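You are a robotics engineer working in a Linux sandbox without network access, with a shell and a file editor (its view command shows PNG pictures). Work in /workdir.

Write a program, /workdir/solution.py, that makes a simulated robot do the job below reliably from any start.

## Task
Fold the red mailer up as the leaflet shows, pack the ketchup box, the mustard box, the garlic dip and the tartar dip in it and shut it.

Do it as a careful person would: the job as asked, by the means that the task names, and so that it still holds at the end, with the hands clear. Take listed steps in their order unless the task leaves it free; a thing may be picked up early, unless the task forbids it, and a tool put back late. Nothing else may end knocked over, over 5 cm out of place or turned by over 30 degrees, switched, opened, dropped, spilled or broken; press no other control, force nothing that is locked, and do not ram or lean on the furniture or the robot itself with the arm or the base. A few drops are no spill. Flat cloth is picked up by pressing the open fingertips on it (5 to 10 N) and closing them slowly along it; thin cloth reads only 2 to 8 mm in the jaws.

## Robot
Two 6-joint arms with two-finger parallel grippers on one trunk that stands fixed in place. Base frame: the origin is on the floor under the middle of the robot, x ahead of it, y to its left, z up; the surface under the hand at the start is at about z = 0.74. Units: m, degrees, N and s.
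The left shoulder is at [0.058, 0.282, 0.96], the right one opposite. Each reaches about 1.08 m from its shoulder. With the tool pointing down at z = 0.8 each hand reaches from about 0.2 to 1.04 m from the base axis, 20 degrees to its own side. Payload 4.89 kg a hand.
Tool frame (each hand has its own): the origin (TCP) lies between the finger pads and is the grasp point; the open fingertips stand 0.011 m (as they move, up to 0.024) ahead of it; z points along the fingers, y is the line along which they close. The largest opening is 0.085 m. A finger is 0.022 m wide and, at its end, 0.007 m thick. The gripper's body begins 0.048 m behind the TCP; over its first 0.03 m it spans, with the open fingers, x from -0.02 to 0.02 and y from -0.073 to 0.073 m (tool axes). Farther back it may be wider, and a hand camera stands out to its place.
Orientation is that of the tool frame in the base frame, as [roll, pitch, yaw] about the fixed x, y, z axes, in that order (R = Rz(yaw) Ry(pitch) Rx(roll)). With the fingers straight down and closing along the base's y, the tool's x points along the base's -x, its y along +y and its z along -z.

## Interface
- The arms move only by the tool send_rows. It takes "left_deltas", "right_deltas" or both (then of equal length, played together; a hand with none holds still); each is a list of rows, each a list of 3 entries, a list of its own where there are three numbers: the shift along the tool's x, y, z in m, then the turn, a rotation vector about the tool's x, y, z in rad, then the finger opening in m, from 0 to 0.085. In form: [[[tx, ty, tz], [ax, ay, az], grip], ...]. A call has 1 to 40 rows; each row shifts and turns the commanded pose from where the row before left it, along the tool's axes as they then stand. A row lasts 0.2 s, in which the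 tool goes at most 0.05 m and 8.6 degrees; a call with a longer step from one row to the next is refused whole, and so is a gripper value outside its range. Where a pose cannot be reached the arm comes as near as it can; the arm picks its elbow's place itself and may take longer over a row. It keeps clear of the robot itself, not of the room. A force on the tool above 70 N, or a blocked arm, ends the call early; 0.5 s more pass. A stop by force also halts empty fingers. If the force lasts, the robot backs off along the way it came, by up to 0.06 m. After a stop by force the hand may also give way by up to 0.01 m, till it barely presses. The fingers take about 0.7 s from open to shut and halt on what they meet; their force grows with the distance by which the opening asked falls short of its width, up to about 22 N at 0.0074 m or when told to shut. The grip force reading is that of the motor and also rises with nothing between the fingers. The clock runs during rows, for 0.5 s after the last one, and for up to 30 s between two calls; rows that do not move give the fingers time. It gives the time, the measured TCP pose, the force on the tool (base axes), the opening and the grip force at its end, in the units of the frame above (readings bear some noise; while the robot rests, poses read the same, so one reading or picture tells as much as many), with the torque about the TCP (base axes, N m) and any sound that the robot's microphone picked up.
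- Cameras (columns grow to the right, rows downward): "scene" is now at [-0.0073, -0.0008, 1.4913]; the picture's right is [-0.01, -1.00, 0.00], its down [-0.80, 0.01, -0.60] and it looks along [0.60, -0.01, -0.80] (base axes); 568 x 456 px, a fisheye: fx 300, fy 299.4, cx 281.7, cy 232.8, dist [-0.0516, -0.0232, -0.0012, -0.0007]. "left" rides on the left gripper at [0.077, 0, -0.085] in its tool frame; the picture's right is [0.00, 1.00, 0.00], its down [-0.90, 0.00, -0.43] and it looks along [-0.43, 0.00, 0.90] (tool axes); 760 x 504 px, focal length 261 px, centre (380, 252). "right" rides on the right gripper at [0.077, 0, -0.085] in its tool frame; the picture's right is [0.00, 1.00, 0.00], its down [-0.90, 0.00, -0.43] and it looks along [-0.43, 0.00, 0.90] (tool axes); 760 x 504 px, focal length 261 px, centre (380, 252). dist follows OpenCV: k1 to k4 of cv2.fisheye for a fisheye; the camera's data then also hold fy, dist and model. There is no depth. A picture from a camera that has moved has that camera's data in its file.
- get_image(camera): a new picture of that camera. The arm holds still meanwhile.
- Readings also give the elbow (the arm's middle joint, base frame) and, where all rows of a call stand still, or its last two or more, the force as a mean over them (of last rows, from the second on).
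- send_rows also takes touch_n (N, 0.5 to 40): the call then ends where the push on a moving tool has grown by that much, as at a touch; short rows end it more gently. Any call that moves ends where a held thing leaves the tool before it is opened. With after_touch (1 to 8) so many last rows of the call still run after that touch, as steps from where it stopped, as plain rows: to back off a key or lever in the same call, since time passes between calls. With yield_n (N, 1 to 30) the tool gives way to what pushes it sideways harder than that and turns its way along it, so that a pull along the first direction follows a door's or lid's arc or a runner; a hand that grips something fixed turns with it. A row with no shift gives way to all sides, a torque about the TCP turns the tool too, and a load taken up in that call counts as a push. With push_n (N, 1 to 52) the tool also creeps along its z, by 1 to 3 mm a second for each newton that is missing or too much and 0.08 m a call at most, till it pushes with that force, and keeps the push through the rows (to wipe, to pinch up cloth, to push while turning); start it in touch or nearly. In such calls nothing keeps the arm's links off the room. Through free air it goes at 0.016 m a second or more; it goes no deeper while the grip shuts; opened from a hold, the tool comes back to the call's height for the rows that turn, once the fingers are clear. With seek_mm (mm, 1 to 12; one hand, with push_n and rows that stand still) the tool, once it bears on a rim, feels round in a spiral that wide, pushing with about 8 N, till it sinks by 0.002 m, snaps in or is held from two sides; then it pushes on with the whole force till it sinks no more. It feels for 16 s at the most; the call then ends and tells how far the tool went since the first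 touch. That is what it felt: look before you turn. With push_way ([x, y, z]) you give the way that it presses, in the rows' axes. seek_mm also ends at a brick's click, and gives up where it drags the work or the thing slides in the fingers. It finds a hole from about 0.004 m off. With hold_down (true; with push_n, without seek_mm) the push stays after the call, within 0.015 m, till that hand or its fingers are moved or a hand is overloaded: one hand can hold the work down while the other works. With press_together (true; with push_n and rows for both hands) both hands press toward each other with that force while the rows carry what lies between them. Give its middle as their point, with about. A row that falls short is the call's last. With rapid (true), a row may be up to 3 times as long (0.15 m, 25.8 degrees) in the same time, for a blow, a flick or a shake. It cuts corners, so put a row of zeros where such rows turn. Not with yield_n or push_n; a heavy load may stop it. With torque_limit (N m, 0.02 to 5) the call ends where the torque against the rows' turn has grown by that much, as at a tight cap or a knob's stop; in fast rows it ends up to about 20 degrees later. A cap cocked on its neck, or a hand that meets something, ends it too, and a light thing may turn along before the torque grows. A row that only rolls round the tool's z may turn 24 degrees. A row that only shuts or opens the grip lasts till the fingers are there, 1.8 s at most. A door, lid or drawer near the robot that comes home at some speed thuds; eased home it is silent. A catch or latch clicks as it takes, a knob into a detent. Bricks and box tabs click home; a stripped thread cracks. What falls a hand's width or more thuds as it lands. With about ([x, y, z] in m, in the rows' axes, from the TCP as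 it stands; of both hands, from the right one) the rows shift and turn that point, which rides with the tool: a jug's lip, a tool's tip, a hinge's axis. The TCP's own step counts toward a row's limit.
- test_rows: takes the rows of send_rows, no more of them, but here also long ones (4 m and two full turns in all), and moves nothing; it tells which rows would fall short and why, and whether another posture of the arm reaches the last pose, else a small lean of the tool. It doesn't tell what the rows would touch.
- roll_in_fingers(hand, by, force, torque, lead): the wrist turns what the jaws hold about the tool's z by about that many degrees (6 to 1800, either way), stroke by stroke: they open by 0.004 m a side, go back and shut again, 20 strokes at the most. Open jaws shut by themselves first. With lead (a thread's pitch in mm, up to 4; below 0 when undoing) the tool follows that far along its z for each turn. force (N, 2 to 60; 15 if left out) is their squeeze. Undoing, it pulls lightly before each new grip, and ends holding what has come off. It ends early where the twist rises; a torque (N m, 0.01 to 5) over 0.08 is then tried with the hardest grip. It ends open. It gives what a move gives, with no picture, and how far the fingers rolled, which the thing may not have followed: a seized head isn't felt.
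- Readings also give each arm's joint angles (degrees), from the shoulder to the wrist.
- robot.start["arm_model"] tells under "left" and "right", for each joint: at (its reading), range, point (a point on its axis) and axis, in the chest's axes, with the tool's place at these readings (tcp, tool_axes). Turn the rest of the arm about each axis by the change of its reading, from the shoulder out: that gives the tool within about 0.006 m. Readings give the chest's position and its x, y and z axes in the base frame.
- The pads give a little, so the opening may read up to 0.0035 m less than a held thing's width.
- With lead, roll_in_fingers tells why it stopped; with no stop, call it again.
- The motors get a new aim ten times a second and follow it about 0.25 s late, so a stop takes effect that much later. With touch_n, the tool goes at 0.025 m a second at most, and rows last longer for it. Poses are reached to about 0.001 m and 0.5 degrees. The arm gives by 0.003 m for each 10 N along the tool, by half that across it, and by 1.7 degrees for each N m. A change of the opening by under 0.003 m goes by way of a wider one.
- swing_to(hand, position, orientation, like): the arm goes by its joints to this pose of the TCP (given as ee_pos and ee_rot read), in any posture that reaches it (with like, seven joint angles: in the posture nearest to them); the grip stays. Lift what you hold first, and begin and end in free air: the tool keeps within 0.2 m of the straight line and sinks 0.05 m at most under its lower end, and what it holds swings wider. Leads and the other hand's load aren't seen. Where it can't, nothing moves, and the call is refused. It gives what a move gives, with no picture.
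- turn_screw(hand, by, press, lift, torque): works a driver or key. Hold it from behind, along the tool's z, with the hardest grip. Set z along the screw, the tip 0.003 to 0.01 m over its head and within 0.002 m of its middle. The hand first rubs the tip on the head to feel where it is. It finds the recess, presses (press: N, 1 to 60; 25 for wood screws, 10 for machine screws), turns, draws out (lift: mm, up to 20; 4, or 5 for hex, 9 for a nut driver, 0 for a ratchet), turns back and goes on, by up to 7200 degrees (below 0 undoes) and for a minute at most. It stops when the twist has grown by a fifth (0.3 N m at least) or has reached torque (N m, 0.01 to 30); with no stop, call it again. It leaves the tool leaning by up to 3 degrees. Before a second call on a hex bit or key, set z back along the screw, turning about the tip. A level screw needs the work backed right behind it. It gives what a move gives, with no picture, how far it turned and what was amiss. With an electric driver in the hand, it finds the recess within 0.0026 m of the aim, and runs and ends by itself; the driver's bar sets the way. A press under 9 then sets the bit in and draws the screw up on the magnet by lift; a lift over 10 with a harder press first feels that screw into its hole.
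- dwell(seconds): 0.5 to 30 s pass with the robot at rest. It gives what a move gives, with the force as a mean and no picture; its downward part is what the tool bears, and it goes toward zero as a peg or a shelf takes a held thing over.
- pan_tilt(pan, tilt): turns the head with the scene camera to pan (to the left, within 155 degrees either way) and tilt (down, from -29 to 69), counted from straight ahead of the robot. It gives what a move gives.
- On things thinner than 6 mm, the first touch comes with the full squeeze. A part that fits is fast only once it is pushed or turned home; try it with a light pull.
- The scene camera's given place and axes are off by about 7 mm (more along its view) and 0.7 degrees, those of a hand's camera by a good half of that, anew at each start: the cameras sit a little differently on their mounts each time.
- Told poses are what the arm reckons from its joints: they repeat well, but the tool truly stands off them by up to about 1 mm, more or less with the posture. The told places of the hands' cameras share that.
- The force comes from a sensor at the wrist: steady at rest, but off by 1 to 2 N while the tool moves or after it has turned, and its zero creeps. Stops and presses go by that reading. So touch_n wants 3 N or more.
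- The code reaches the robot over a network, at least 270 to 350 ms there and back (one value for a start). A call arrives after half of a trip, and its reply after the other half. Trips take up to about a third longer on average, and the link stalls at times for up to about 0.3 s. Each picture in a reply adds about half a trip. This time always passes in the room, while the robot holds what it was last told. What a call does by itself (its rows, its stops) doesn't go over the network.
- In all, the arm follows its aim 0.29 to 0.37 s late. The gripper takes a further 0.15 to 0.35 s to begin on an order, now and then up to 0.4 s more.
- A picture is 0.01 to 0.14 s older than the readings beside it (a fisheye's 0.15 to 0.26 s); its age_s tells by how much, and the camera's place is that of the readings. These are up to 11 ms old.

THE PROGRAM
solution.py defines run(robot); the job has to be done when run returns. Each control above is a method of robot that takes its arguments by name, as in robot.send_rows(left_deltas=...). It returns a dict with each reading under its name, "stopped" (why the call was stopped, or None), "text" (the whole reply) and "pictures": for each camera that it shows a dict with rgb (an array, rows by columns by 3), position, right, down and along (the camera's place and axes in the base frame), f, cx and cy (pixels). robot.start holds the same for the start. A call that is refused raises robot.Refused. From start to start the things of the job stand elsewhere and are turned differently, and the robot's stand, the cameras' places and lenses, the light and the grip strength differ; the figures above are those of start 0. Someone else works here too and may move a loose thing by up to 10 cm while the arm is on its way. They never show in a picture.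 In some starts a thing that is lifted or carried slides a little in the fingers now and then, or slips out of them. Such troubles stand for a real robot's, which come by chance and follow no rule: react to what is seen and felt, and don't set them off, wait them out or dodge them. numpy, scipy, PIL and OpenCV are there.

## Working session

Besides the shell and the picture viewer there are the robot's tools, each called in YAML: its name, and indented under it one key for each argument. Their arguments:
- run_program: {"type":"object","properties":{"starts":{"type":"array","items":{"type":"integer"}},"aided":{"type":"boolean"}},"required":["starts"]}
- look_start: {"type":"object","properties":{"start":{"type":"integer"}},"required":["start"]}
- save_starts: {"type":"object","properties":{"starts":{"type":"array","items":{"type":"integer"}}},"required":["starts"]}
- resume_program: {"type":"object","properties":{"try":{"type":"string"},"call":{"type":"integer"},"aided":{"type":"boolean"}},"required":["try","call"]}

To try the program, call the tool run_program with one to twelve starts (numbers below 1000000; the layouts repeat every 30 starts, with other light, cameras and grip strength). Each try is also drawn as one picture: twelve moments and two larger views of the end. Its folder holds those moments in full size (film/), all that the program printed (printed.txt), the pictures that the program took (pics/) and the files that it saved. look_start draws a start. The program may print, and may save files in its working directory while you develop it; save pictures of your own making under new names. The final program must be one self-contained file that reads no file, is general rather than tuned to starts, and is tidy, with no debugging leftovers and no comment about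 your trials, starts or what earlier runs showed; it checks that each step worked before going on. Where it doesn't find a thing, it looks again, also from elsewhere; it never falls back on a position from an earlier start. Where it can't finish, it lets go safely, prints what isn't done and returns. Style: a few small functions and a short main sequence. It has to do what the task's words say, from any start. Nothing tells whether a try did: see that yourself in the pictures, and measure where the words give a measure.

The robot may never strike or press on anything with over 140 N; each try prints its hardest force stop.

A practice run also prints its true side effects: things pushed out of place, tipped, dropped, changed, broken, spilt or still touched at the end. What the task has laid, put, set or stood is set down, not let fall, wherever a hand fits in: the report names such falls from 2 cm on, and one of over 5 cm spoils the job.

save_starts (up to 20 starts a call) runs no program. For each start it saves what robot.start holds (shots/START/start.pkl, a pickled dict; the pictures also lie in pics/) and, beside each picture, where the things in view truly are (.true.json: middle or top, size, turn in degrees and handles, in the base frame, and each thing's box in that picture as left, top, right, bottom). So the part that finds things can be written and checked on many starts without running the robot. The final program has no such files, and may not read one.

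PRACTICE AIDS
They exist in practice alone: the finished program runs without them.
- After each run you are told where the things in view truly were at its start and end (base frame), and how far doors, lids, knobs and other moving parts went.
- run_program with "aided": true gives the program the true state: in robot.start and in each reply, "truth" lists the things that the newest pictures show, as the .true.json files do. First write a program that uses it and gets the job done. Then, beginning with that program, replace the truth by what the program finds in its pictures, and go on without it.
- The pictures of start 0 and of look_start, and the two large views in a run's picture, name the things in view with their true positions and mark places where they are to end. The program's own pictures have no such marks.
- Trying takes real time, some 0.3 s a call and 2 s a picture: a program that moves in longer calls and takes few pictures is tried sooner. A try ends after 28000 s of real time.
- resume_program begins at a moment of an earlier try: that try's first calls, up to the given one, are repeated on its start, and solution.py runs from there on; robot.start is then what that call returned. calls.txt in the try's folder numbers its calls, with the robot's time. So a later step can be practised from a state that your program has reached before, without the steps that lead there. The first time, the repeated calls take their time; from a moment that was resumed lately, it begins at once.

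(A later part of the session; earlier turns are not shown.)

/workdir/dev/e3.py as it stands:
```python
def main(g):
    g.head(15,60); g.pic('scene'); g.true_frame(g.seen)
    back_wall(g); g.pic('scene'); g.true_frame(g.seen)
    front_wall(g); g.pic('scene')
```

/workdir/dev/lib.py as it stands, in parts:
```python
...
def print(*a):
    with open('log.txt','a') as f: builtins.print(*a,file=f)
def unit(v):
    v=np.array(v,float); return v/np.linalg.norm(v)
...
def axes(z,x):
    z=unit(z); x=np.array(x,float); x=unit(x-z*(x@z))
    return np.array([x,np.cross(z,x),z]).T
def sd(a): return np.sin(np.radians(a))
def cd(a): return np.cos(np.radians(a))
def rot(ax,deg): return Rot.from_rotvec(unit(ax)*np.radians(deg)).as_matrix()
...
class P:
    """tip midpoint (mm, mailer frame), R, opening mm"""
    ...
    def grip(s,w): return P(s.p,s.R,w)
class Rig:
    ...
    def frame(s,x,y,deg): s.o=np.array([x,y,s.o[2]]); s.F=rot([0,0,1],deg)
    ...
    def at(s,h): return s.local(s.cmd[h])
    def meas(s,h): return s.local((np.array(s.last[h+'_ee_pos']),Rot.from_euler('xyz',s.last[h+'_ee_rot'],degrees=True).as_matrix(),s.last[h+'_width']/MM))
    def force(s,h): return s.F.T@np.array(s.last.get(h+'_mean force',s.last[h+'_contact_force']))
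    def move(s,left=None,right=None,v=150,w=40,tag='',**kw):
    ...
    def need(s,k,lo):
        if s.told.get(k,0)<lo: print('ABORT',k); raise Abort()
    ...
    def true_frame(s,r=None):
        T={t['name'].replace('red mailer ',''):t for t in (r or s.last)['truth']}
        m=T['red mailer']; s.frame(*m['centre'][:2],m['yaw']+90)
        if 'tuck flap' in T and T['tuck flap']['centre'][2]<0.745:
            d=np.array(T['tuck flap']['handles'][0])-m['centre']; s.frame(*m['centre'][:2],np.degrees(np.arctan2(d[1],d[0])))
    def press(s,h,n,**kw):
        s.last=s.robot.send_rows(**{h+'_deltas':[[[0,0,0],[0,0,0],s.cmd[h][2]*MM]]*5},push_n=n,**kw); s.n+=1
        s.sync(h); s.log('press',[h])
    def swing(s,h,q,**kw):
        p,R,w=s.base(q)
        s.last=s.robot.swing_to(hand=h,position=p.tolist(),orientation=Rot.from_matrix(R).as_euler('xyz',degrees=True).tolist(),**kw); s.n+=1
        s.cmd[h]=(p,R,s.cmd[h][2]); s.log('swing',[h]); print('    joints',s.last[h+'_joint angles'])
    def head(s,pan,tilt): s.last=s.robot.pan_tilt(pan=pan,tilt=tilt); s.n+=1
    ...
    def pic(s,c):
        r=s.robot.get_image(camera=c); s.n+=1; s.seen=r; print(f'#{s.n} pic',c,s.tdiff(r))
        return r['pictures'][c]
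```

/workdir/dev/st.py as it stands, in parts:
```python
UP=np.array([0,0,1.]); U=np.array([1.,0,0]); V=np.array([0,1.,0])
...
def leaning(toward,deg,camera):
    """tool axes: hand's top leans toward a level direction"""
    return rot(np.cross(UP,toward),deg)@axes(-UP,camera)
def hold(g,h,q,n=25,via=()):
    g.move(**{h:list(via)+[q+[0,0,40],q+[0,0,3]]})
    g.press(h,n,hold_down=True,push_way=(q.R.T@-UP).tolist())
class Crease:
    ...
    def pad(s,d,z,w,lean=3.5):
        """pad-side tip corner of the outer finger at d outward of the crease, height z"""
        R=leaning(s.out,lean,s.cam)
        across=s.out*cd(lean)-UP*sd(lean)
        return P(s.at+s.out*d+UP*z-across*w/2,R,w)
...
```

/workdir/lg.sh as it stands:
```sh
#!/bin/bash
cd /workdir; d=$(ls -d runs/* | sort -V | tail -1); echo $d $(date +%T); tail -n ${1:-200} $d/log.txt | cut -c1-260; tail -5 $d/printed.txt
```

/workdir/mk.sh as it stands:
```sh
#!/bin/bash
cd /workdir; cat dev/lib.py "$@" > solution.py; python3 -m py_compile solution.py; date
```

```bash
cd /workdir; cat > dev/e4.py <<'E'
def main(g):
    g.n=6; g.frame(0.483,0.184,4.8); g.pic('left')
    c=Crease([66.5,0,0],U,V)
    # edge probing at several heights
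    for w,lean,z in ((80,3.5,0.3),(80,3.5,1.3),(80,3.5,2.3)):
        g.move(left=[c.pad(265,6,w,lean),c.pad(265,z,w,lean)],v=40)
        for d in (260,258,256):
            g.move(left=c.pad(d,z,w,lean),v=20,tag=f'z{z} d{d}')
        g.move(left=c.pad(265,z,w,lean),v=40)
    c=Crease([0,330,0],-V,-U)
    g.move(left=[g.at('left')+[0,0,50],c.pad(0,50,60)])
    for w,lean in ((60,0),(60,10),(60,20),(60,35),(0,0),(0,-20),(0,-40)):
        g.move(left=[c.pad(0,12,w,lean),c.pad(0,4+7*sd(abs(lean)),w,lean)],v=40)
        g.move(left=c.pad(0,-3,w,lean),touch_n=4,v=6,tag='touch')
        g.press('left',6,push_way=(g.at('left').R.T@-UP).tolist())
        print('GEO',w,lean,round(g.meas('left').p[2]-c.pad(0,0,w,lean).p[2],2))
        g.move(left=c.pad(0,12,w,lean),v=40)
    g.move(right=g.at('right')+[0,0,60])
    # right camera looks along +v at the left gripper
    R=axes([0,cd(25),-sd(25)],[0,0,-1])
    R=axes([0.43,0.9,-0.3],[1,0,0])
    g.move(left=P([0,110,150],axes(-UP,-U),0))
    g.swing('right',P([0,-40,190],axes([0,cd(5),-sd(5)],[0,0,1]),0))
    g.move(right=g.at('right').grip(85))
    g.pic('right')
    g.move(left=P([0,110,100],axes(-UP,-U),0)); g.pic('right')
    g.move(left=P([0,110,100],axes(-UP,V),0)); g.pic('right')
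    g.move(left=P([0,110,100],axes(-UP,V),56)); g.pic('right')
E
./mk.sh dev/st.py dev/e4.py
```

```text
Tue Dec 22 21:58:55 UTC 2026
```

resume_program:
  try: "runs/012_start9"
  call: 6
  aided: true

```text
start 9: the program ran to its end; ended at 111 s after 56 calls; force stops 0; side effects: none; picture: runs/013_start9/film.png
truly, at the start (base frame, m): red mailer middle [0.483, 0.184, 0.741], turned -85.0 degrees; ketchup box middle [0.513, -0.283, 0.758], turned 139.0 degrees; red mailer inside top [0.487, 0.184, 0.743], turned -85.0 degrees; mustard box middle [0.576, -0.226, 0.758], turned 139.0 degrees; garlic dip middle [0.613, -0.373, 0.758], turned 49.0 degrees; tartar dip middle [0.668, -0.31, 0.758], turned 49.0 degrees; red mailer back wall middle [0.584, 0.192, 0.741], turned to -0.0 degrees (shut 90.0, open 0.0); red mailer right back ear middle [0.594, 0.058, 0.741], turned to 0.0 degrees (shut 90.0, open 0.0); red mailer right outer wall middle [0.495, 0.041, 0.741], turned to 0.0 degrees (shut 90.0, open 0.0); red mailer right wall top middle [0.498, 0.003, 0.741], turned to 0.0 degrees (shut 90.0, open 0.0); red mailer lid middle [0.683, 0.201, 0.741], turned to 0.0 degrees (shut 90.0, open 0.0); red mailer right lid wing middle [0.694, 0.078, 0.741], turned to 0.0 degrees (shut 90.0, open 0.0); red mailer right inner wall middle [0.501, -0.034, 0.741], turned to 0.0 degrees (shut 90.0, open 0.0); red mailer front wall middle [0.383, 0.175, 0.741], turned to 0.0 degrees (shut 90.0, open 0.0); red mailer right front ear middle [0.395, 0.041, 0.741], turned to -0.0 degrees (shut 90.0, open 0.0); red mailer left back ear middle [0.571, 0.327, 0.741], turned to 0.0 degrees (shut 90.0, open 0.0)
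truly, at the end (base frame, m): red mailer middle [0.48, 0.183, 0.742], turned -85.0 degrees; ketchup box middle [0.513, -0.283, 0.758], turned 139.0 degrees; red mailer inside top [0.484, 0.184, 0.743], turned -85.0 degrees; mustard box middle [0.576, -0.226, 0.758], turned 139.0 degrees; garlic dip middle [0.613, -0.373, 0.758], turned 49.0 degrees; tartar dip middle [0.668, -0.31, 0.758], turned 49.0 degrees; red mailer left outer wall middle [0.469, 0.326, 0.742], turned to 0.0 degrees (shut 90.0, open 0.0); red mailer left wall top middle [0.465, 0.364, 0.742], turned to -0.0 degrees (shut 90.0, open 0.0); red mailer left back ear middle [0.569, 0.326, 0.742], turned to 0.0 degrees (shut 90.0, open 0.0); red mailer left front ear middle [0.37, 0.31, 0.742], turned to 0.0 degrees (shut 90.0, open 0.0); red mailer left inner wall middle [0.462, 0.401, 0.742], turned to -0.0 degrees (shut 90.0, open 0.0); red mailer back wall middle [0.581, 0.192, 0.742], turned to -0.0 degrees (shut 90.0, open 0.0); red mailer front wall middle [0.38, 0.175, 0.742], turned to -0.0 degrees (shut 90.0, open 0.0); red mailer right outer wall middle [0.492, 0.041, 0.742], turned to 0.0 degrees (shut 90.0, open 0.0); red mailer left lid wing middle [0.671, 0.323, 0.742], turned to -0.0 degrees (shut 90.0, open 0.0); red mailer right back ear middle [0.591, 0.057, 0.742], turned to 0.0 degrees (shut 90.0, open 0.0)
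truly, parts that move: red mailer back wall turns from 90 (shut) to 0 (open) degrees: -0 at the start, -0 to -0 on the way, -0 at the end; red mailer right back ear turns from 90 (shut) to 0 (open) degrees: 0 at the start, 0 to 0 on the way, 0 at the end; red mailer right outer wall turns from 90 (shut) to 0 (open) degrees: 0 at the start, 0 to 0 on the way, 0 at the end; red mailer right wall top turns from 90 (shut) to 0 (open) degrees: 0 at the start, 0 to 0 on the way, -0 at the end; red mailer lid turns from 90 (shut) to 0 (open) degrees: 0 at the start, 0 to 0.6 on the way, 0 at the end; red mailer right lid wing turns from 90 (shut) to 0 (open) degrees: 0 at the start, 0 to 0 on the way, 0 at the end; red mailer right inner wall turns from 90 (shut) to 0 (open) degrees: 0 at the start, 0 to 0 on the way, 0 at the end; red mailer front wall turns from 90 (shut) to 0 (open) degrees: 0 at the start, 0 to 0 on the way, -0 at the end
```

```bash
/workdir/lg.sh | grep -E "runs|z[012]\.3|GEO|pic|swing|joints|Err|Ref|reach"; ls /workdir/runs/013*/pics
```

```text
runs/013_start9 22:03:09
#7 pic left M=(483,184,741,-85,0)
#9 19s z0.3 d260 |l [287.5,0.3,3.1] e[0.9,0.3,0.4] w81.2 F[3.1,0.8,1.6] 
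#10 20s z0.3 d258 |l [286.9,0.2,4.1] e[2.3,0.2,1.3] w81.6 F[7.1,0.9,0.6] 
#11 21s z0.3 d256 |l [286.3,0.4,5.1] e[3.7,0.4,2.4] w82.5 F[11.2,-0.5,0.9] L=1
#14 25s z1.3 d260 |l [287.3,0.6,4.6] e[0.7,0.6,0.9] w80.7 F[1.5,1.3,0.0] 
#15 26s z1.3 d258 |l [285.2,0.1,5.4] e[0.6,0.1,1.7] w81.2 F[1.1,0.6,4.4] 
#16 28s z1.3 d256 |l [283.0,0.5,5.5] e[0.4,0.5,1.8] w81.2 F[1.5,0.4,4.1] 
#19 33s z2.3 d260 |l [287.1,0.2,4.9] e[0.5,0.2,0.1] w80.3 F[0.2,1.4,1.7] 
#20 34s z2.3 d258 |l [285.3,0.3,5.6] e[0.7,0.3,0.9] w80.7 F[0.4,1.1,4.2] 
#21 35s z2.3 d256 |l [283.5,0.0,5.5] e[0.9,0.0,0.8] w81.2 F[1.5,0.7,3.9] 
GEO 60 0 0.07
GEO 60 10 0.4
GEO 60 20 1.82
GEO 60 35 2.73
GEO 0 0 0.18
GEO 0 -20 1.46
GEO 0 -40 2.91
#54 100s swing |r [-0.3,-40.1,189.6] e[-0.3,-0.1,-0.4] w0.0 F[0.2,-0.7,-3.0] M=(480,183,742,-85,0)
    joints [19.4, 37.2, 0.0, 92.6, 19.8, -15.2, -19.4]
#56 pic right 
#58 pic right 
#60 pic right 
#62 pic right 
010_left.json
010_left.png
074_right.json
074_right.png
076_right.json
076_right.png
079_right.json
079_right.png
081_right.json
081_right.png
```

```bash
cd /workdir; cat > mont.py <<'E'
import sys,glob,os
from PIL import Image,ImageDraw
# usage: mont.py run cols scale pattern... [crop=l,t,r,b]
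a=sys.argv[1:]; crop=None
if a[-1].startswith('crop='): crop=tuple(map(int,a.pop()[5:].split(',')))
d=sorted(glob.glob('runs/*'),key=lambda x:int(x[5:].split('_')[0]))[-1] if a[0]=='last' else glob.glob(f'runs/{a[0]}_*')[0]
fs=[f for p in a[3:] for f in sorted(glob.glob(f'{d}/{p}' if '/' in p or p.endswith('png') else f'{d}/pics/{p}.png')) if '/000_' not in f]
cols=int(a[1]); sc=float(a[2]); ims=[]
for f in fs:
    im=Image.open(f).convert('RGB')
    if crop: im=im.crop(crop)
    im=im.resize((int(im.width*sc),int(im.height*sc)),Image.LANCZOS); ImageDraw.Draw(im).text((3,3),os.path.basename(f),fill=(255,255,0)); ims.append(im)
w=max(i.width for i in ims);h=max(i.height for i in ims)
W=Image.new('RGB',(w*min(cols,len(ims)),h*((len(ims)+cols-1)//cols)))
for i,im in enumerate(ims): W.paste(im,(w*(i%cols),h*(i//cols)))
W.save('pics/a.png'); print(W.size,len(ims))
E
python3 mont.py last 2 0.9 '*right'
```

```text
(1368, 906) 4
```

View /workdir/pics/a.png

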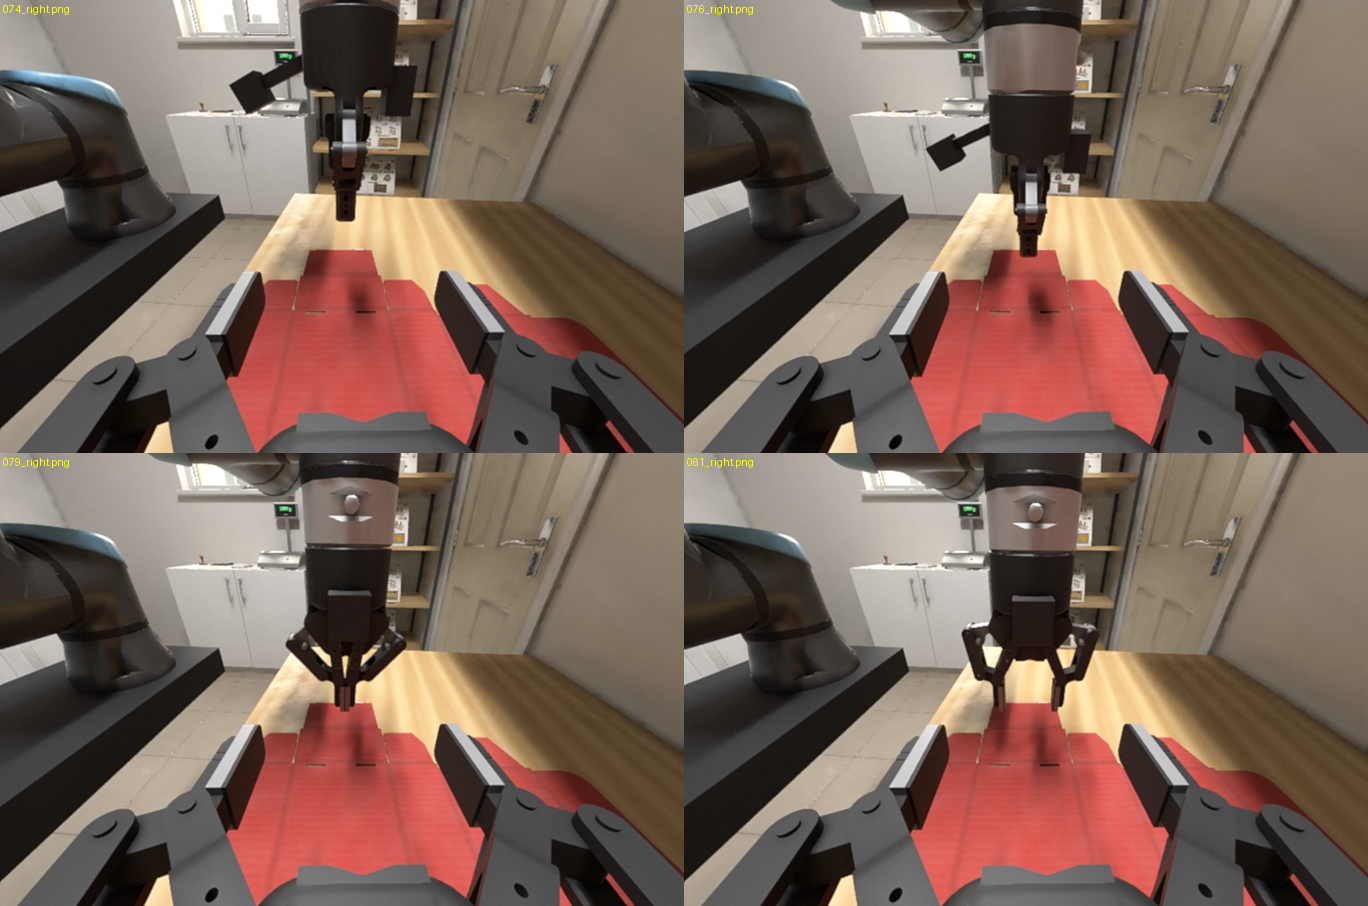

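```bash
cd /workdir; cat > dev/e4.py <<'E'
def now(g,name):
    for t in g.last['truth']:
        if t['name']=='red mailer '+name: return t['now']
def main(g):
    g.head(15,60); g.pic('scene'); g.true_frame(g.seen)
    hold(g,'left',P([50,-35,6],axes([-0.25,-0.3,-1],[0,1,0])),35)
    c=Crease([-66.5,-35,0],-U,-V)
    g.move(right=P([-150,-35,120],leaning(-U,0,-V),85))
    vs=[('pad3',c.pad(75,0.3,85,3)),('pad25',c.pad(75,2.2,85,25)),('pad45',c.pad(75,3.5,40,45)),('closed',c.pad(82,0,0,0)),
        ('narrow0',P([-66.5-86,-35,0],leaning(-U,0,-U),0)),('narrow2',P([-66.5-86,-35,0.4],leaning(-U,2,-U),0)),('narrowopen',P([-66.5-86,-35,0],leaning(-U,0,-U),30))]
    for name,q in vs:
        g.move(right=[g.at('right')+[0,0,25],q+[0,0,25],q+[0,0,2.5]])
        g.move(right=q+[0,0,-3],touch_n=4,v=8); z=g.at('right').p[2]
        g.move(right=P([q.p[0]+16,q.p[1],z-0.3],q.R,q.w),touch_n=5,v=8)
        e=g.at('right').p[0]; b=P([e+3.5,q.p[1],z-0.8],q.R,q.w)
        g.move(right=b,v=15); m0=g.meas('right').p
        print('RES',name,'touchz',round(z-q.p[2],1),'edge',round(e-q.p[0],1),'bite dz',round(m0[2]-z,1),'F',np.round(g.force('right'),1),'FW',now(g,'front wall'))
        for du in (1,1,0,-1):
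            g.move(right=b+[du,0,12],v=30); a=now(g,'front wall')
            print('RES    slip',round(g.meas('right').p[2]-z-69.5*sd(a),1),'F',np.round(g.force('right'),1),'FW',a)
            if a<2: break
        g.move(right=b+[-8,0,12])
E
./mk.sh dev/st.py dev/e4.py
```

```text
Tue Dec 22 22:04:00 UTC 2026
```

run_program:
  starts: [9]
  aided: true

```text
start 9: the program ran to its end; ended at 94 s after 55 calls; force stops 0; side effects: sampler is still touched; picture: runs/014_start9/film.png
truly, at the start (base frame, m): red mailer middle [0.483, 0.184, 0.741], turned -85.0 degrees; ketchup box middle [0.513, -0.283, 0.758], turned 139.0 degrees; red mailer inside top [0.487, 0.184, 0.743], turned -85.0 degrees; mustard box middle [0.576, -0.226, 0.758], turned 139.0 degrees; garlic dip middle [0.613, -0.373, 0.758], turned 49.0 degrees; tartar dip middle [0.668, -0.31, 0.758], turned 49.0 degrees; red mailer back wall middle [0.584, 0.192, 0.741], turned to -0.0 degrees (shut 90.0, open 0.0); red mailer right back ear middle [0.594, 0.058, 0.741], turned to 0.0 degrees (shut 90.0, open 0.0); red mailer right outer wall middle [0.495, 0.041, 0.741], turned to 0.0 degrees (shut 90.0, open 0.0); red mailer right wall top middle [0.498, 0.003, 0.741], turned to 0.0 degrees (shut 90.0, open 0.0); red mailer lid middle [0.683, 0.201, 0.741], turned to 0.0 degrees (shut 90.0, open 0.0); red mailer right lid wing middle [0.694, 0.078, 0.741], turned to 0.0 degrees (shut 90.0, open 0.0); red mailer right inner wall middle [0.501, -0.034, 0.741], turned to 0.0 degrees (shut 90.0, open 0.0); red mailer front wall middle [0.383, 0.175, 0.741], turned to 0.0 degrees (shut 90.0, open 0.0); red mailer right front ear middle [0.395, 0.041, 0.741], turned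 to -0.0 degrees (shut 90.0, open 0.0); red mailer left back ear middle [0.571, 0.327, 0.741], turned to 0.0 degrees (shut 90.0, open 0.0)
truly, at the end (base frame, m): red mailer middle [0.485, 0.184, 0.741], turned -85.0 degrees; ketchup box middle [0.513, -0.283, 0.758], turned 139.0 degrees; red mailer inside top [0.489, 0.184, 0.743], turned -85.0 degrees; mustard box middle [0.576, -0.226, 0.758], turned 139.0 degrees; garlic dip middle [0.613, -0.373, 0.758], turned 49.0 degrees; tartar dip middle [0.668, -0.31, 0.758], turned 49.0 degrees; red mailer back wall middle [0.586, 0.193, 0.741], turned to 0.0 degrees (shut 90.0, open 0.0); red mailer front wall middle [0.385, 0.175, 0.742], turned to -0.0 degrees (shut 90.0, open 0.0); red mailer right back ear middle [0.596, 0.058, 0.742], turned to 0.0 degrees (shut 90.0, open 0.0); red mailer right front ear middle [0.398, 0.04, 0.741], turned to 0.0 degrees (shut 90.0, open 0.0); red mailer right outer wall middle [0.498, 0.041, 0.742], turned to 0.0 degrees (shut 90.0, open 0.0); red mailer lid middle [0.685, 0.202, 0.742], turned to -0.0 degrees (shut 90.0, open 0.0); red mailer right wall top middle [0.501, 0.004, 0.742], turned to -0.0 degrees (shut 90.0, open 0.0); red mailer left back ear middle [0.572, 0.327, 0.742], turned to 0.0 degrees (shut 90.0, open 0.0); red mailer right lid wing middle [0.697, 0.079, 0.742], turned to 0.0 degrees (shut 90.0, open 0.0); red mailer left front ear middle [0.374, 0.309, 0.742], turned to -0.0 degrees (shut 90.0, open 0.0)
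truly, parts that move: red mailer back wall turns from 90 (shut) to 0 (open) degrees: -0 at the start, -0 to 0.1 on the way, 0 at the end; red mailer right back ear turns from 90 (shut) to 0 (open) degrees: 0 at the start, 0 to 0 on the way, 0 at the end; red mailer right outer wall turns from 90 (shut) to 0 (open) degrees: 0 at the start, 0 to 0 on the way, 0 at the end; red mailer right wall top turns from 90 (shut) to 0 (open) degrees: 0 at the start, 0 to 0 on the way, -0 at the end; red mailer lid turns from 90 (shut) to 0 (open) degrees: 0 at the start, 0 to 0 on the way, -0 at the end; red mailer right lid wing turns from 90 (shut) to 0 (open) degrees: 0 at the start, 0 to 0 on the way, 0 at the end; red mailer right inner wall turns from 90 (shut) to 0 (open) degrees: 0 at the start, 0 to 0 on the way, 0 at the end; red mailer front wall turns from 90 (shut) to 0 (open) degrees: 0 at the start, 0 to 8.6 on the way, -0 at the end
```

```bash
/workdir/lg.sh | grep -E "runs|RES|Err|Ref|reach|stopped"
```

```text
runs/014_start9 22:08:02
RES pad3 touchz -0.2 edge 6.7 bite dz -0.1 F [-10.1   0.3   2.3] FW 0.0
RES    slip -0.1 F [-8.4 -0.9 -2.1] FW 8.4
RES    slip -0.1 F [-8.2 -1.2 -2. ] FW 8.4
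RES    slip -0.1 F [-5.  -0.9 -2.5] FW 8.5
RES    slip 11.8 F [-0.2 -0.6 -0.5] FW -0.0
RES pad25 touchz -0.0 edge 5.4 bite dz -0.3 F [-1.8  0.2  2.3] FW -0.0
RES    slip 9.4 F [ 0.1 -0.5 -0.9] FW 1.1
RES pad45 touchz 0.3 edge 8.3 bite dz 0.2 F [-6.8  0.1  3.4] FW 1.0
RES    slip -0.5 F [-5.4  1.7 -2.2] FW 8.5
RES    slip -0.6 F [-5.3  1.6 -2.1] FW 8.6
RES    slip 11.0 F [-0.1 -0.5  0.2] FW -0.0
RES closed touchz -0.1 edge 0.0 bite dz 0.0 F [-0.8 -0.8  2.2] FW -0.0
RES    slip 11.2 F [-0.1  0.  -1. ] FW -0.0
RES narrow0 touchz -0.1 edge 7.7 bite dz 0.0 F [-10.4   0.6   3. ] FW -0.0
RES    slip 0.0 F [-8.9  2.4 -2.2] FW 8.1
RES    slip -0.0 F [-9.   2.  -2.4] FW 8.2
RES    slip -0.0 F [-6.6 -0.4 -1.9] FW 8.2
RES    slip 0.2 F [-4.1  0.2 -1.8] FW 8.2
RES narrow2 touchz -0.2 edge 0.2 bite dz -0.1 F [-1.8 -0.1  2.6] FW -0.0
RES    slip 10.9 F [ 0.2  0.7 -0.4] FW -0.0
RES narrowopen touchz 0.1 edge 1.9 bite dz -0.1 F [-1.6  0.4  1.4] FW -0.0
RES    slip 11.0 F [-0.1  0.  -0.7] FW -0.0
```

```bash
cd /workdir
cat > dev/st.py <<'E'
UP=np.array([0,0,1.]); U=np.array([1.,0,0]); V=np.array([0,1.,0])
SIDE={'left':1,'right':-1}
def leaning(toward,deg,camera):
    """tool axes: hand's top leans toward a level direction"""
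    return rot(np.cross(UP,toward),deg)@axes(-UP,camera)
def hold(g,h,q,n=25,via=()):
    g.move(**{h:list(via)+[q+[0,0,30],q+[0,0,3]]})
    g.press(h,n,hold_down=True,push_way=(q.R.T@-UP).tolist())
class Crease:
    def __init__(s,at,out,camera): s.at=np.array(at,float); s.out=np.array(out,float); s.cam=np.array(camera,float)
    def tip(s,d,z,lean=-1,w=0):
        """pushing corner at d outward of the crease, height z"""
        R=leaning(s.out,lean,s.cam)
        across=s.out*cd(lean)-UP*sd(lean)
        return P(s.at+s.out*d+UP*z+across*(11 if abs(s.cam@s.out)>0.5 else -w/2),R,w)
    def arc(s,a,r,lean=-1,w=0):
        return s.tip(r*cd(a)+1.5*sd(a),1.5+r*sd(a)-1.5*cd(a),lean,w)
def catch_edge(g,h,c,L,want,via=()):
    g.move(**{h:list(via)+[c.tip(L+6,30),c.tip(L+6,3)]})
    g.move(**{h:c.tip(L+6,-3)},touch_n=4,v=8,tag='table')
    z=g.at(h).p[2]-c.tip(0,0).p[2]-0.6
    d=L-want/3.5
    for _ in range(5):
        g.move(**{h:c.tip(d,z)},v=15,tag='bite')
        miss=want-g.force(h)@c.out
        if miss<1.5: break
        d-=miss/2.8
    return d
def back_wall(g):
    q=P([-40,0,6],leaning(unit([-1,-0.6,0]),25,-V),0)
    hold(g,'right',q,25)
    c=Crease([66.5,0,0],U,-U)
    r=catch_edge(g,'left',c,261,7)
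    g.move(left=[c.arc(a,r-min(a,30)/12) for a in (1,3,6,10,14,18,22,26,30,34,38,42,46,50)],v=100)
    g.need('BW',25); r-=2.5
    g.move(left=[c.arc(a,np.interp(a,[58,90],[r,238])) for a in range(55,81,5)],v=120)
    g.move(left=[c.arc(a,238) for a in range(75,19,-5)],v=120)
    g.move(right=g.at('right')+[0,0,30])
    hold(g,'right',P([0,-212,4.5],leaning(-V,10,-V),85),20)
    g.move(left=[c.arc(a,238) for a in range(25,121,5)],v=120)
    g.move(left=[c.arc(a,238) for a in list(range(125,176,5))+[178]],v=120)
    g.pic('right')
    g.move(left=[c.arc(a,238) for a in range(175,79,-5)]+[c.arc(80,290)],v=150)
def front_wall(g):
    q=P([20,48,5],leaning(V,25,-U),0)
    hold(g,'left',q,35,via=[P([-60,60,300],leaning(V,10,-U),0),q+[-60,0,120]])
    c=Crease([-66.5,-22,0],-U,-U)
    r=catch_edge(g,'right',c,69,10,via=[g.at('right')+[0,0,40]])
    g.move(right=[c.arc(a,r) for a in (2,5,10,15,20,25,30)],v=50); g.need('FW',15)
    g.move(right=[c.arc(a,np.interp(a,[55,90],[r,56])) for a in range(35,151,5)],v=60)
    g.move(right=[c.arc(a,56) for a in range(155,176,5)],v=60)
    g.pic('left')
    g.move(right=[c.arc(a,56) for a in range(170,79,-10)]+[c.tip(12,100)])
E
./mk.sh dev/st.py dev/e3.py
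```

```text
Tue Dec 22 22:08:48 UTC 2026
```

run_program:
  starts: [9]
  aided: true

```text
start 9: the program ran to its end; ended at 20 s after 8 calls; force stops 0; side effects: sampler is still touched; picture: runs/015_start9/film.png
truly, at the start (base frame, m): red mailer middle [0.483, 0.184, 0.741], turned -85.0 degrees; ketchup box middle [0.513, -0.283, 0.758], turned 139.0 degrees; red mailer inside top [0.487, 0.184, 0.743], turned -85.0 degrees; mustard box middle [0.576, -0.226, 0.758], turned 139.0 degrees; garlic dip middle [0.613, -0.373, 0.758], turned 49.0 degrees; tartar dip middle [0.668, -0.31, 0.758], turned 49.0 degrees; red mailer back wall middle [0.584, 0.192, 0.741], turned to -0.0 degrees (shut 90.0, open 0.0); red mailer right back ear middle [0.594, 0.058, 0.741], turned to 0.0 degrees (shut 90.0, open 0.0); red mailer right outer wall middle [0.495, 0.041, 0.741], turned to 0.0 degrees (shut 90.0, open 0.0); red mailer right wall top middle [0.498, 0.003, 0.741], turned to 0.0 degrees (shut 90.0, open 0.0); red mailer lid middle [0.683, 0.201, 0.741], turned to 0.0 degrees (shut 90.0, open 0.0); red mailer right lid wing middle [0.694, 0.078, 0.741], turned to 0.0 degrees (shut 90.0, open 0.0); red mailer right inner wall middle [0.501, -0.034, 0.741], turned to 0.0 degrees (shut 90.0, open 0.0); red mailer front wall middle [0.383, 0.175, 0.741], turned to 0.0 degrees (shut 90.0, open 0.0); red mailer right front ear middle [0.395, 0.041, 0.741], turned to -0.0 degrees (shut 90.0, open 0.0); red mailer left back ear middle [0.571, 0.327, 0.741], turned to 0.0 degrees (shut 90.0, open 0.0)
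truly, at the end (base frame, m): red mailer middle [0.483, 0.184, 0.741], turned -85.0 degrees; ketchup box middle [0.513, -0.283, 0.758], turned 139.0 degrees; red mailer inside top [0.487, 0.184, 0.743], turned -85.0 degrees; mustard box middle [0.576, -0.226, 0.758], turned 139.0 degrees; garlic dip middle [0.613, -0.373, 0.758], turned 49.0 degrees; tartar dip middle [0.668, -0.31, 0.758], turned 49.0 degrees; red mailer front wall middle [0.383, 0.175, 0.742], turned to 0.2 degrees (shut 90.0, open 0.0); red mailer right front ear middle [0.395, 0.041, 0.742], turned to 0.0 degrees (shut 90.0, open 0.0); red mailer right outer wall middle [0.495, 0.042, 0.742], turned to 0.0 degrees (shut 90.0, open 0.0); red mailer left front ear middle [0.372, 0.31, 0.742], turned to 0.0 degrees (shut 90.0, open 0.0); red mailer back wall middle [0.584, 0.193, 0.741], turned to -0.0 degrees (shut 90.0, open 0.0); red mailer left outer wall middle [0.471, 0.326, 0.742], turned to 0.0 degrees (shut 90.0, open 0.0); red mailer right wall top middle [0.498, 0.004, 0.742], turned to -0.0 degrees (shut 90.0, open 0.0); red mailer left wall top middle [0.468, 0.364, 0.742], turned to -0.0 degrees (shut 90.0, open 0.0); red mailer right back ear middle [0.594, 0.058, 0.742], turned to 0.0 degrees (shut 90.0, open 0.0); red mailer left back ear middle [0.571, 0.327, 0.742], turned to 0.0 degrees (shut 90.0, open 0.0)
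truly, parts that move: red mailer back wall turns from 90 (shut) to 0 (open) degrees: -0 at the start, -0 to -0 on the way, -0 at the end; red mailer right back ear turns from 90 (shut) to 0 (open) degrees: 0 at the start, 0 to 0 on the way, 0 at the end; red mailer right outer wall turns from 90 (shut) to 0 (open) degrees: 0 at the start, 0 to 0 on the way, 0 at the end; red mailer right wall top turns from 90 (shut) to 0 (open) degrees: 0 at the start, 0 to 0 on the way, -0 at the end; red mailer lid turns from 90 (shut) to 0 (open) degrees: 0 at the start, 0 to 0.1 on the way, 0.1 at the end; red mailer right lid wing turns from 90 (shut) to 0 (open) degrees: 0 at the start, 0 to 0 on the way, 0 at the end; red mailer right inner wall turns from 90 (shut) to 0 (open) degrees: 0 at the start, 0 to 0 on the way, 0 at the end; red mailer front wall turns from 90 (shut) to 0 (open) degrees: 0 at the start, 0 to 0.2 on the way, 0.2 at the end
```

```bash
/workdir/lg.sh
```

```text
runs/015_start9 22:10:30
#2 pic scene M=(483,184,741,-85,0)
#3 7s  |r [-40.4,-0.2,8.9] e[-0.4,-0.2,-0.1] w0.0 F[-1.7,-0.8,2.5] 
#4 9s press |r [-39.9,-0.1,5.1] e[0.0,0.0,0.0] w0.0 F[-4.6,-3.9,18.6] 
#5 13s  |l [344.7,-0.2,3.2] e[0.2,-0.2,-0.0] w0.0 F[-0.6,0.5,0.3] 
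#6 15s table |l [343.9,-0.7,0.5] e[0.0,0.0,0.0] w0.0 F[-0.6,-0.4,1.0] TOUCH 
#7 16s bite |l [338.9,0.3,0.7] e[2.4,0.3,0.8] w0.0 F[6.9,-2.2,0.2] 
#8 20s  |l [243.5,0.8,196.4] e[-0.1,0.8,-0.8] w0.0 F[0.5,-0.1,0.1] 
ABORT BW
```

```bash
cd /workdir
python3 - <<'E'
s=open('dev/st.py').read()
i=s.index("def back_wall"); j=s.index("def front_wall")
s=s[:i]+'''def back_wall(g):
    RH=leaning(unit([-1,-0.5,0]),35,-V)
    hold(g,'right',P([160,0,6.5],RH),35)
    c=Crease([264.9,0,0],U,-U)
    r=catch_edge(g,'left',c,62.5,10)
    g.pic('left')
    g.move(left=[c.arc(a,r) for a in (2,5,10,15,20,25,30,40,50,60)],v=50); g.need('TF',30)
    g.move(left=c.tip(75,50))
    g.move(right=g.at('right')+[0,0,20])
    hold(g,'right',P([-45,-10,6.5],RH),25)
    R=leaning(V,50,-U)
    def hook(a): return P([66.5+237*cd(a),83,5.5+237*sd(a)],R)
    g.move(left=[c.tip(75,50)+[0,100,0],hook(0)+[0,35,30],hook(0)+[0,35,0]])
    g.move(left=[hook(a) for a in range(0,61,5)],v=100); g.need('BW',25)
    g.move(left=[hook(a) for a in range(65,106,5)],v=120)
    c=Crease([66.5,70,0],U,-U)
    g.move(left=[c.arc(103,232,5),c.arc(100,150,20),c.arc(98,90,25),c.arc(100,55,25)],v=100)
    g.move(left=[c.arc(a,55,25) for a in range(110,151,10)],v=60)
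    g.move(left=[c.arc(a,55,25) for a in (160,168)],v=60)
    g.pic('scene')
    g.move(left=[c.arc(a,55,25) for a in range(160,79,-10)]+[c.tip(130,120,25)])
'''+s[j:]
s=s.replace("via=[P([-60,60,300],leaning(V,10,-U),0),q+[-60,0,120]]","via=[P([190,230,150],leaning(V,10,-U),0),P([0,230,150],q.R),q+[-20,30,100]]")
s=s.replace("def front_wall(g):\n","def front_wall(g):\n    g.move(right=[g.at('right')+[0,0,20],P([-150,-22,40],axes(-UP,-U))])\n").replace(",via=[g.at('right')+[0,0,40]]","")
open('dev/st.py','w').write(s)
E
./mk.sh dev/st.py dev/e3.py
```

```text
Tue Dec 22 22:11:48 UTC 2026
```

run_program:
  starts: [9]
  aided: true

```text
start 9: the program ran to its end; ended at 23 s after 13 calls; force stops 0; side effects: none; picture: runs/016_start9/film.png
truly, at the start (base frame, m): red mailer middle [0.483, 0.184, 0.741], turned -85.0 degrees; ketchup box middle [0.513, -0.283, 0.758], turned 139.0 degrees; red mailer inside top [0.487, 0.184, 0.743], turned -85.0 degrees; mustard box middle [0.576, -0.226, 0.758], turned 139.0 degrees; garlic dip middle [0.613, -0.373, 0.758], turned 49.0 degrees; tartar dip middle [0.668, -0.31, 0.758], turned 49.0 degrees; red mailer back wall middle [0.584, 0.192, 0.741], turned to -0.0 degrees (shut 90.0, open 0.0); red mailer right back ear middle [0.594, 0.058, 0.741], turned to 0.0 degrees (shut 90.0, open 0.0); red mailer right outer wall middle [0.495, 0.041, 0.741], turned to 0.0 degrees (shut 90.0, open 0.0); red mailer right wall top middle [0.498, 0.003, 0.741], turned to 0.0 degrees (shut 90.0, open 0.0); red mailer lid middle [0.683, 0.201, 0.741], turned to 0.0 degrees (shut 90.0, open 0.0); red mailer right lid wing middle [0.694, 0.078, 0.741], turned to 0.0 degrees (shut 90.0, open 0.0);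 red mailer right inner wall middle [0.501, -0.034, 0.741], turned to 0.0 degrees (shut 90.0, open 0.0); red mailer front wall middle [0.383, 0.175, 0.741], turned to 0.0 degrees (shut 90.0, open 0.0); red mailer right front ear middle [0.395, 0.041, 0.741], turned to -0.0 degrees (shut 90.0, open 0.0); red mailer left back ear middle [0.571, 0.327, 0.741], turned to 0.0 degrees (shut 90.0, open 0.0)
truly, at the end (base frame, m): red mailer middle [0.466, 0.182, 0.741], turned -85.0 degrees; ketchup box middle [0.513, -0.283, 0.758], turned 139.0 degrees; red mailer inside top [0.47, 0.182, 0.743], turned -85.0 degrees; mustard box middle [0.576, -0.226, 0.758], turned 139.0 degrees; garlic dip middle [0.613, -0.373, 0.758], turned 49.0 degrees; tartar dip middle [0.668, -0.31, 0.758], turned 49.0 degrees; red mailer tuck flap middle [0.761, 0.207, 0.742], turned to -0.0 degrees (shut 90.0, open 0.0); red mailer right back ear middle [0.577, 0.056, 0.742], turned to 0.0 degrees (shut 90.0, open 0.0); red mailer right lid wing middle [0.677, 0.077, 0.742], turned to 0.0 degrees (shut 90.0, open 0.0); red mailer lid middle [0.666, 0.199, 0.742], turned to 0.0 degrees (shut 90.0, open 0.0); red mailer right outer wall middle [0.478, 0.039, 0.742], turned to 0.0 degrees (shut 90.0, open 0.0); red mailer right wall top middle [0.482, 0.002, 0.742], turned to -0.0 degrees (shut 90.0, open 0.0); red mailer right inner wall middle [0.485, -0.035, 0.742], turned to -0.0 degrees (shut 90.0, open 0.0); red mailer left lid wing middle [0.656, 0.322, 0.742], turned to 0.0 degrees (shut 90.0, open 0.0); red mailer back wall middle [0.567, 0.191, 0.741], turned to -0.0 degrees (shut 90.0, open 0.0); red mailer right front ear middle [0.378, 0.039, 0.742], turned to 0.0 degrees (shut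 90.0, open 0.0)
truly, parts that move: red mailer back wall turns from 90 (shut) to 0 (open) degrees: -0 at the start, -0 to -0 on the way, -0 at the end; red mailer right back ear turns from 90 (shut) to 0 (open) degrees: 0 at the start, 0 to 0 on the way, 0 at the end; red mailer right outer wall turns from 90 (shut) to 0 (open) degrees: 0 at the start, 0 to 0 on the way, 0 at the end; red mailer right wall top turns from 90 (shut) to 0 (open) degrees: 0 at the start, 0 to 0 on the way, -0 at the end; red mailer lid turns from 90 (shut) to 0 (open) degrees: 0 at the start, 0 to 0 on the way, 0 at the end; red mailer right lid wing turns from 90 (shut) to 0 (open) degrees: 0 at the start, 0 to 0 on the way, 0 at the end; red mailer right inner wall turns from 90 (shut) to 0 (open) degrees: 0 at the start, 0 to 0 on the way, -0 at the end; red mailer front wall turns from 90 (shut) to 0 (open) degrees: 0 at the start, 0 to 0 on the way, 0 at the end
```

```bash
/workdir/lg.sh
```

```text
runs/016_start9 22:13:35
#2 pic scene M=(483,184,741,-85,0)
#3 6s  |r [123.6,-147.8,109.7] e[-36.4,-147.8,100.2] w20.9 F[-0.2,-4.0,3.8] right hand out of reach, approached as far as the arm can: row 16 (row 16: the arm would meet the other arm; short by 0.02 m and 3.0 degrees) 
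#4 8s press |r [121.1,-147.7,93.6] e[0.0,0.0,0.0] w0.0 F[-1.0,-2.4,3.2] right hand out of reach, approached as far as the arm can: row 3 (row 3: the arm would meet the robot's body; short by 0.0 m and 0.0 degrees) 
#5 12s  |l [344.4,0.2,2.7] e[-0.0,0.2,-0.5] w0.0 F[-1.3,0.3,-1.1] 
#6 13s table |l [344.0,-0.1,0.2] e[0.0,0.0,0.0] w0.0 F[0.7,0.8,-0.2] TOUCH 
#7 15s bite |l [336.7,0.1,0.3] e[1.1,0.1,0.7] w0.0 F[0.9,0.1,1.9] M=(481,183,741,-85,0)
#8 16s bite |l [333.7,-0.3,0.3] e[1.4,-0.3,0.7] w0.0 F[2.2,0.3,2.5] M=(478,183,741,-85,0)
#9 17s bite |l [330.4,-0.3,0.1] e[0.9,-0.3,0.5] w0.0 F[2.1,-0.6,3.0] M=(475,183,741,-85,0)
#10 18s bite |l [327.8,-0.7,0.4] e[1.1,-0.7,0.8] w0.0 F[2.1,0.4,3.4] M=(472,182,741,-85,0)
#11 20s bite |l [324.7,-0.7,0.5] e[0.9,-0.7,0.9] w0.0 F[2.5,0.1,2.4] M=(469,182,741,-85,0)
#12 pic left 
#13 23s  |l [300.8,-0.2,39.9] e[0.9,-0.2,-0.3] w0.0 F[0.4,-0.1,-0.4] M=(466,182,741,-85,0)
ABORT TF
```

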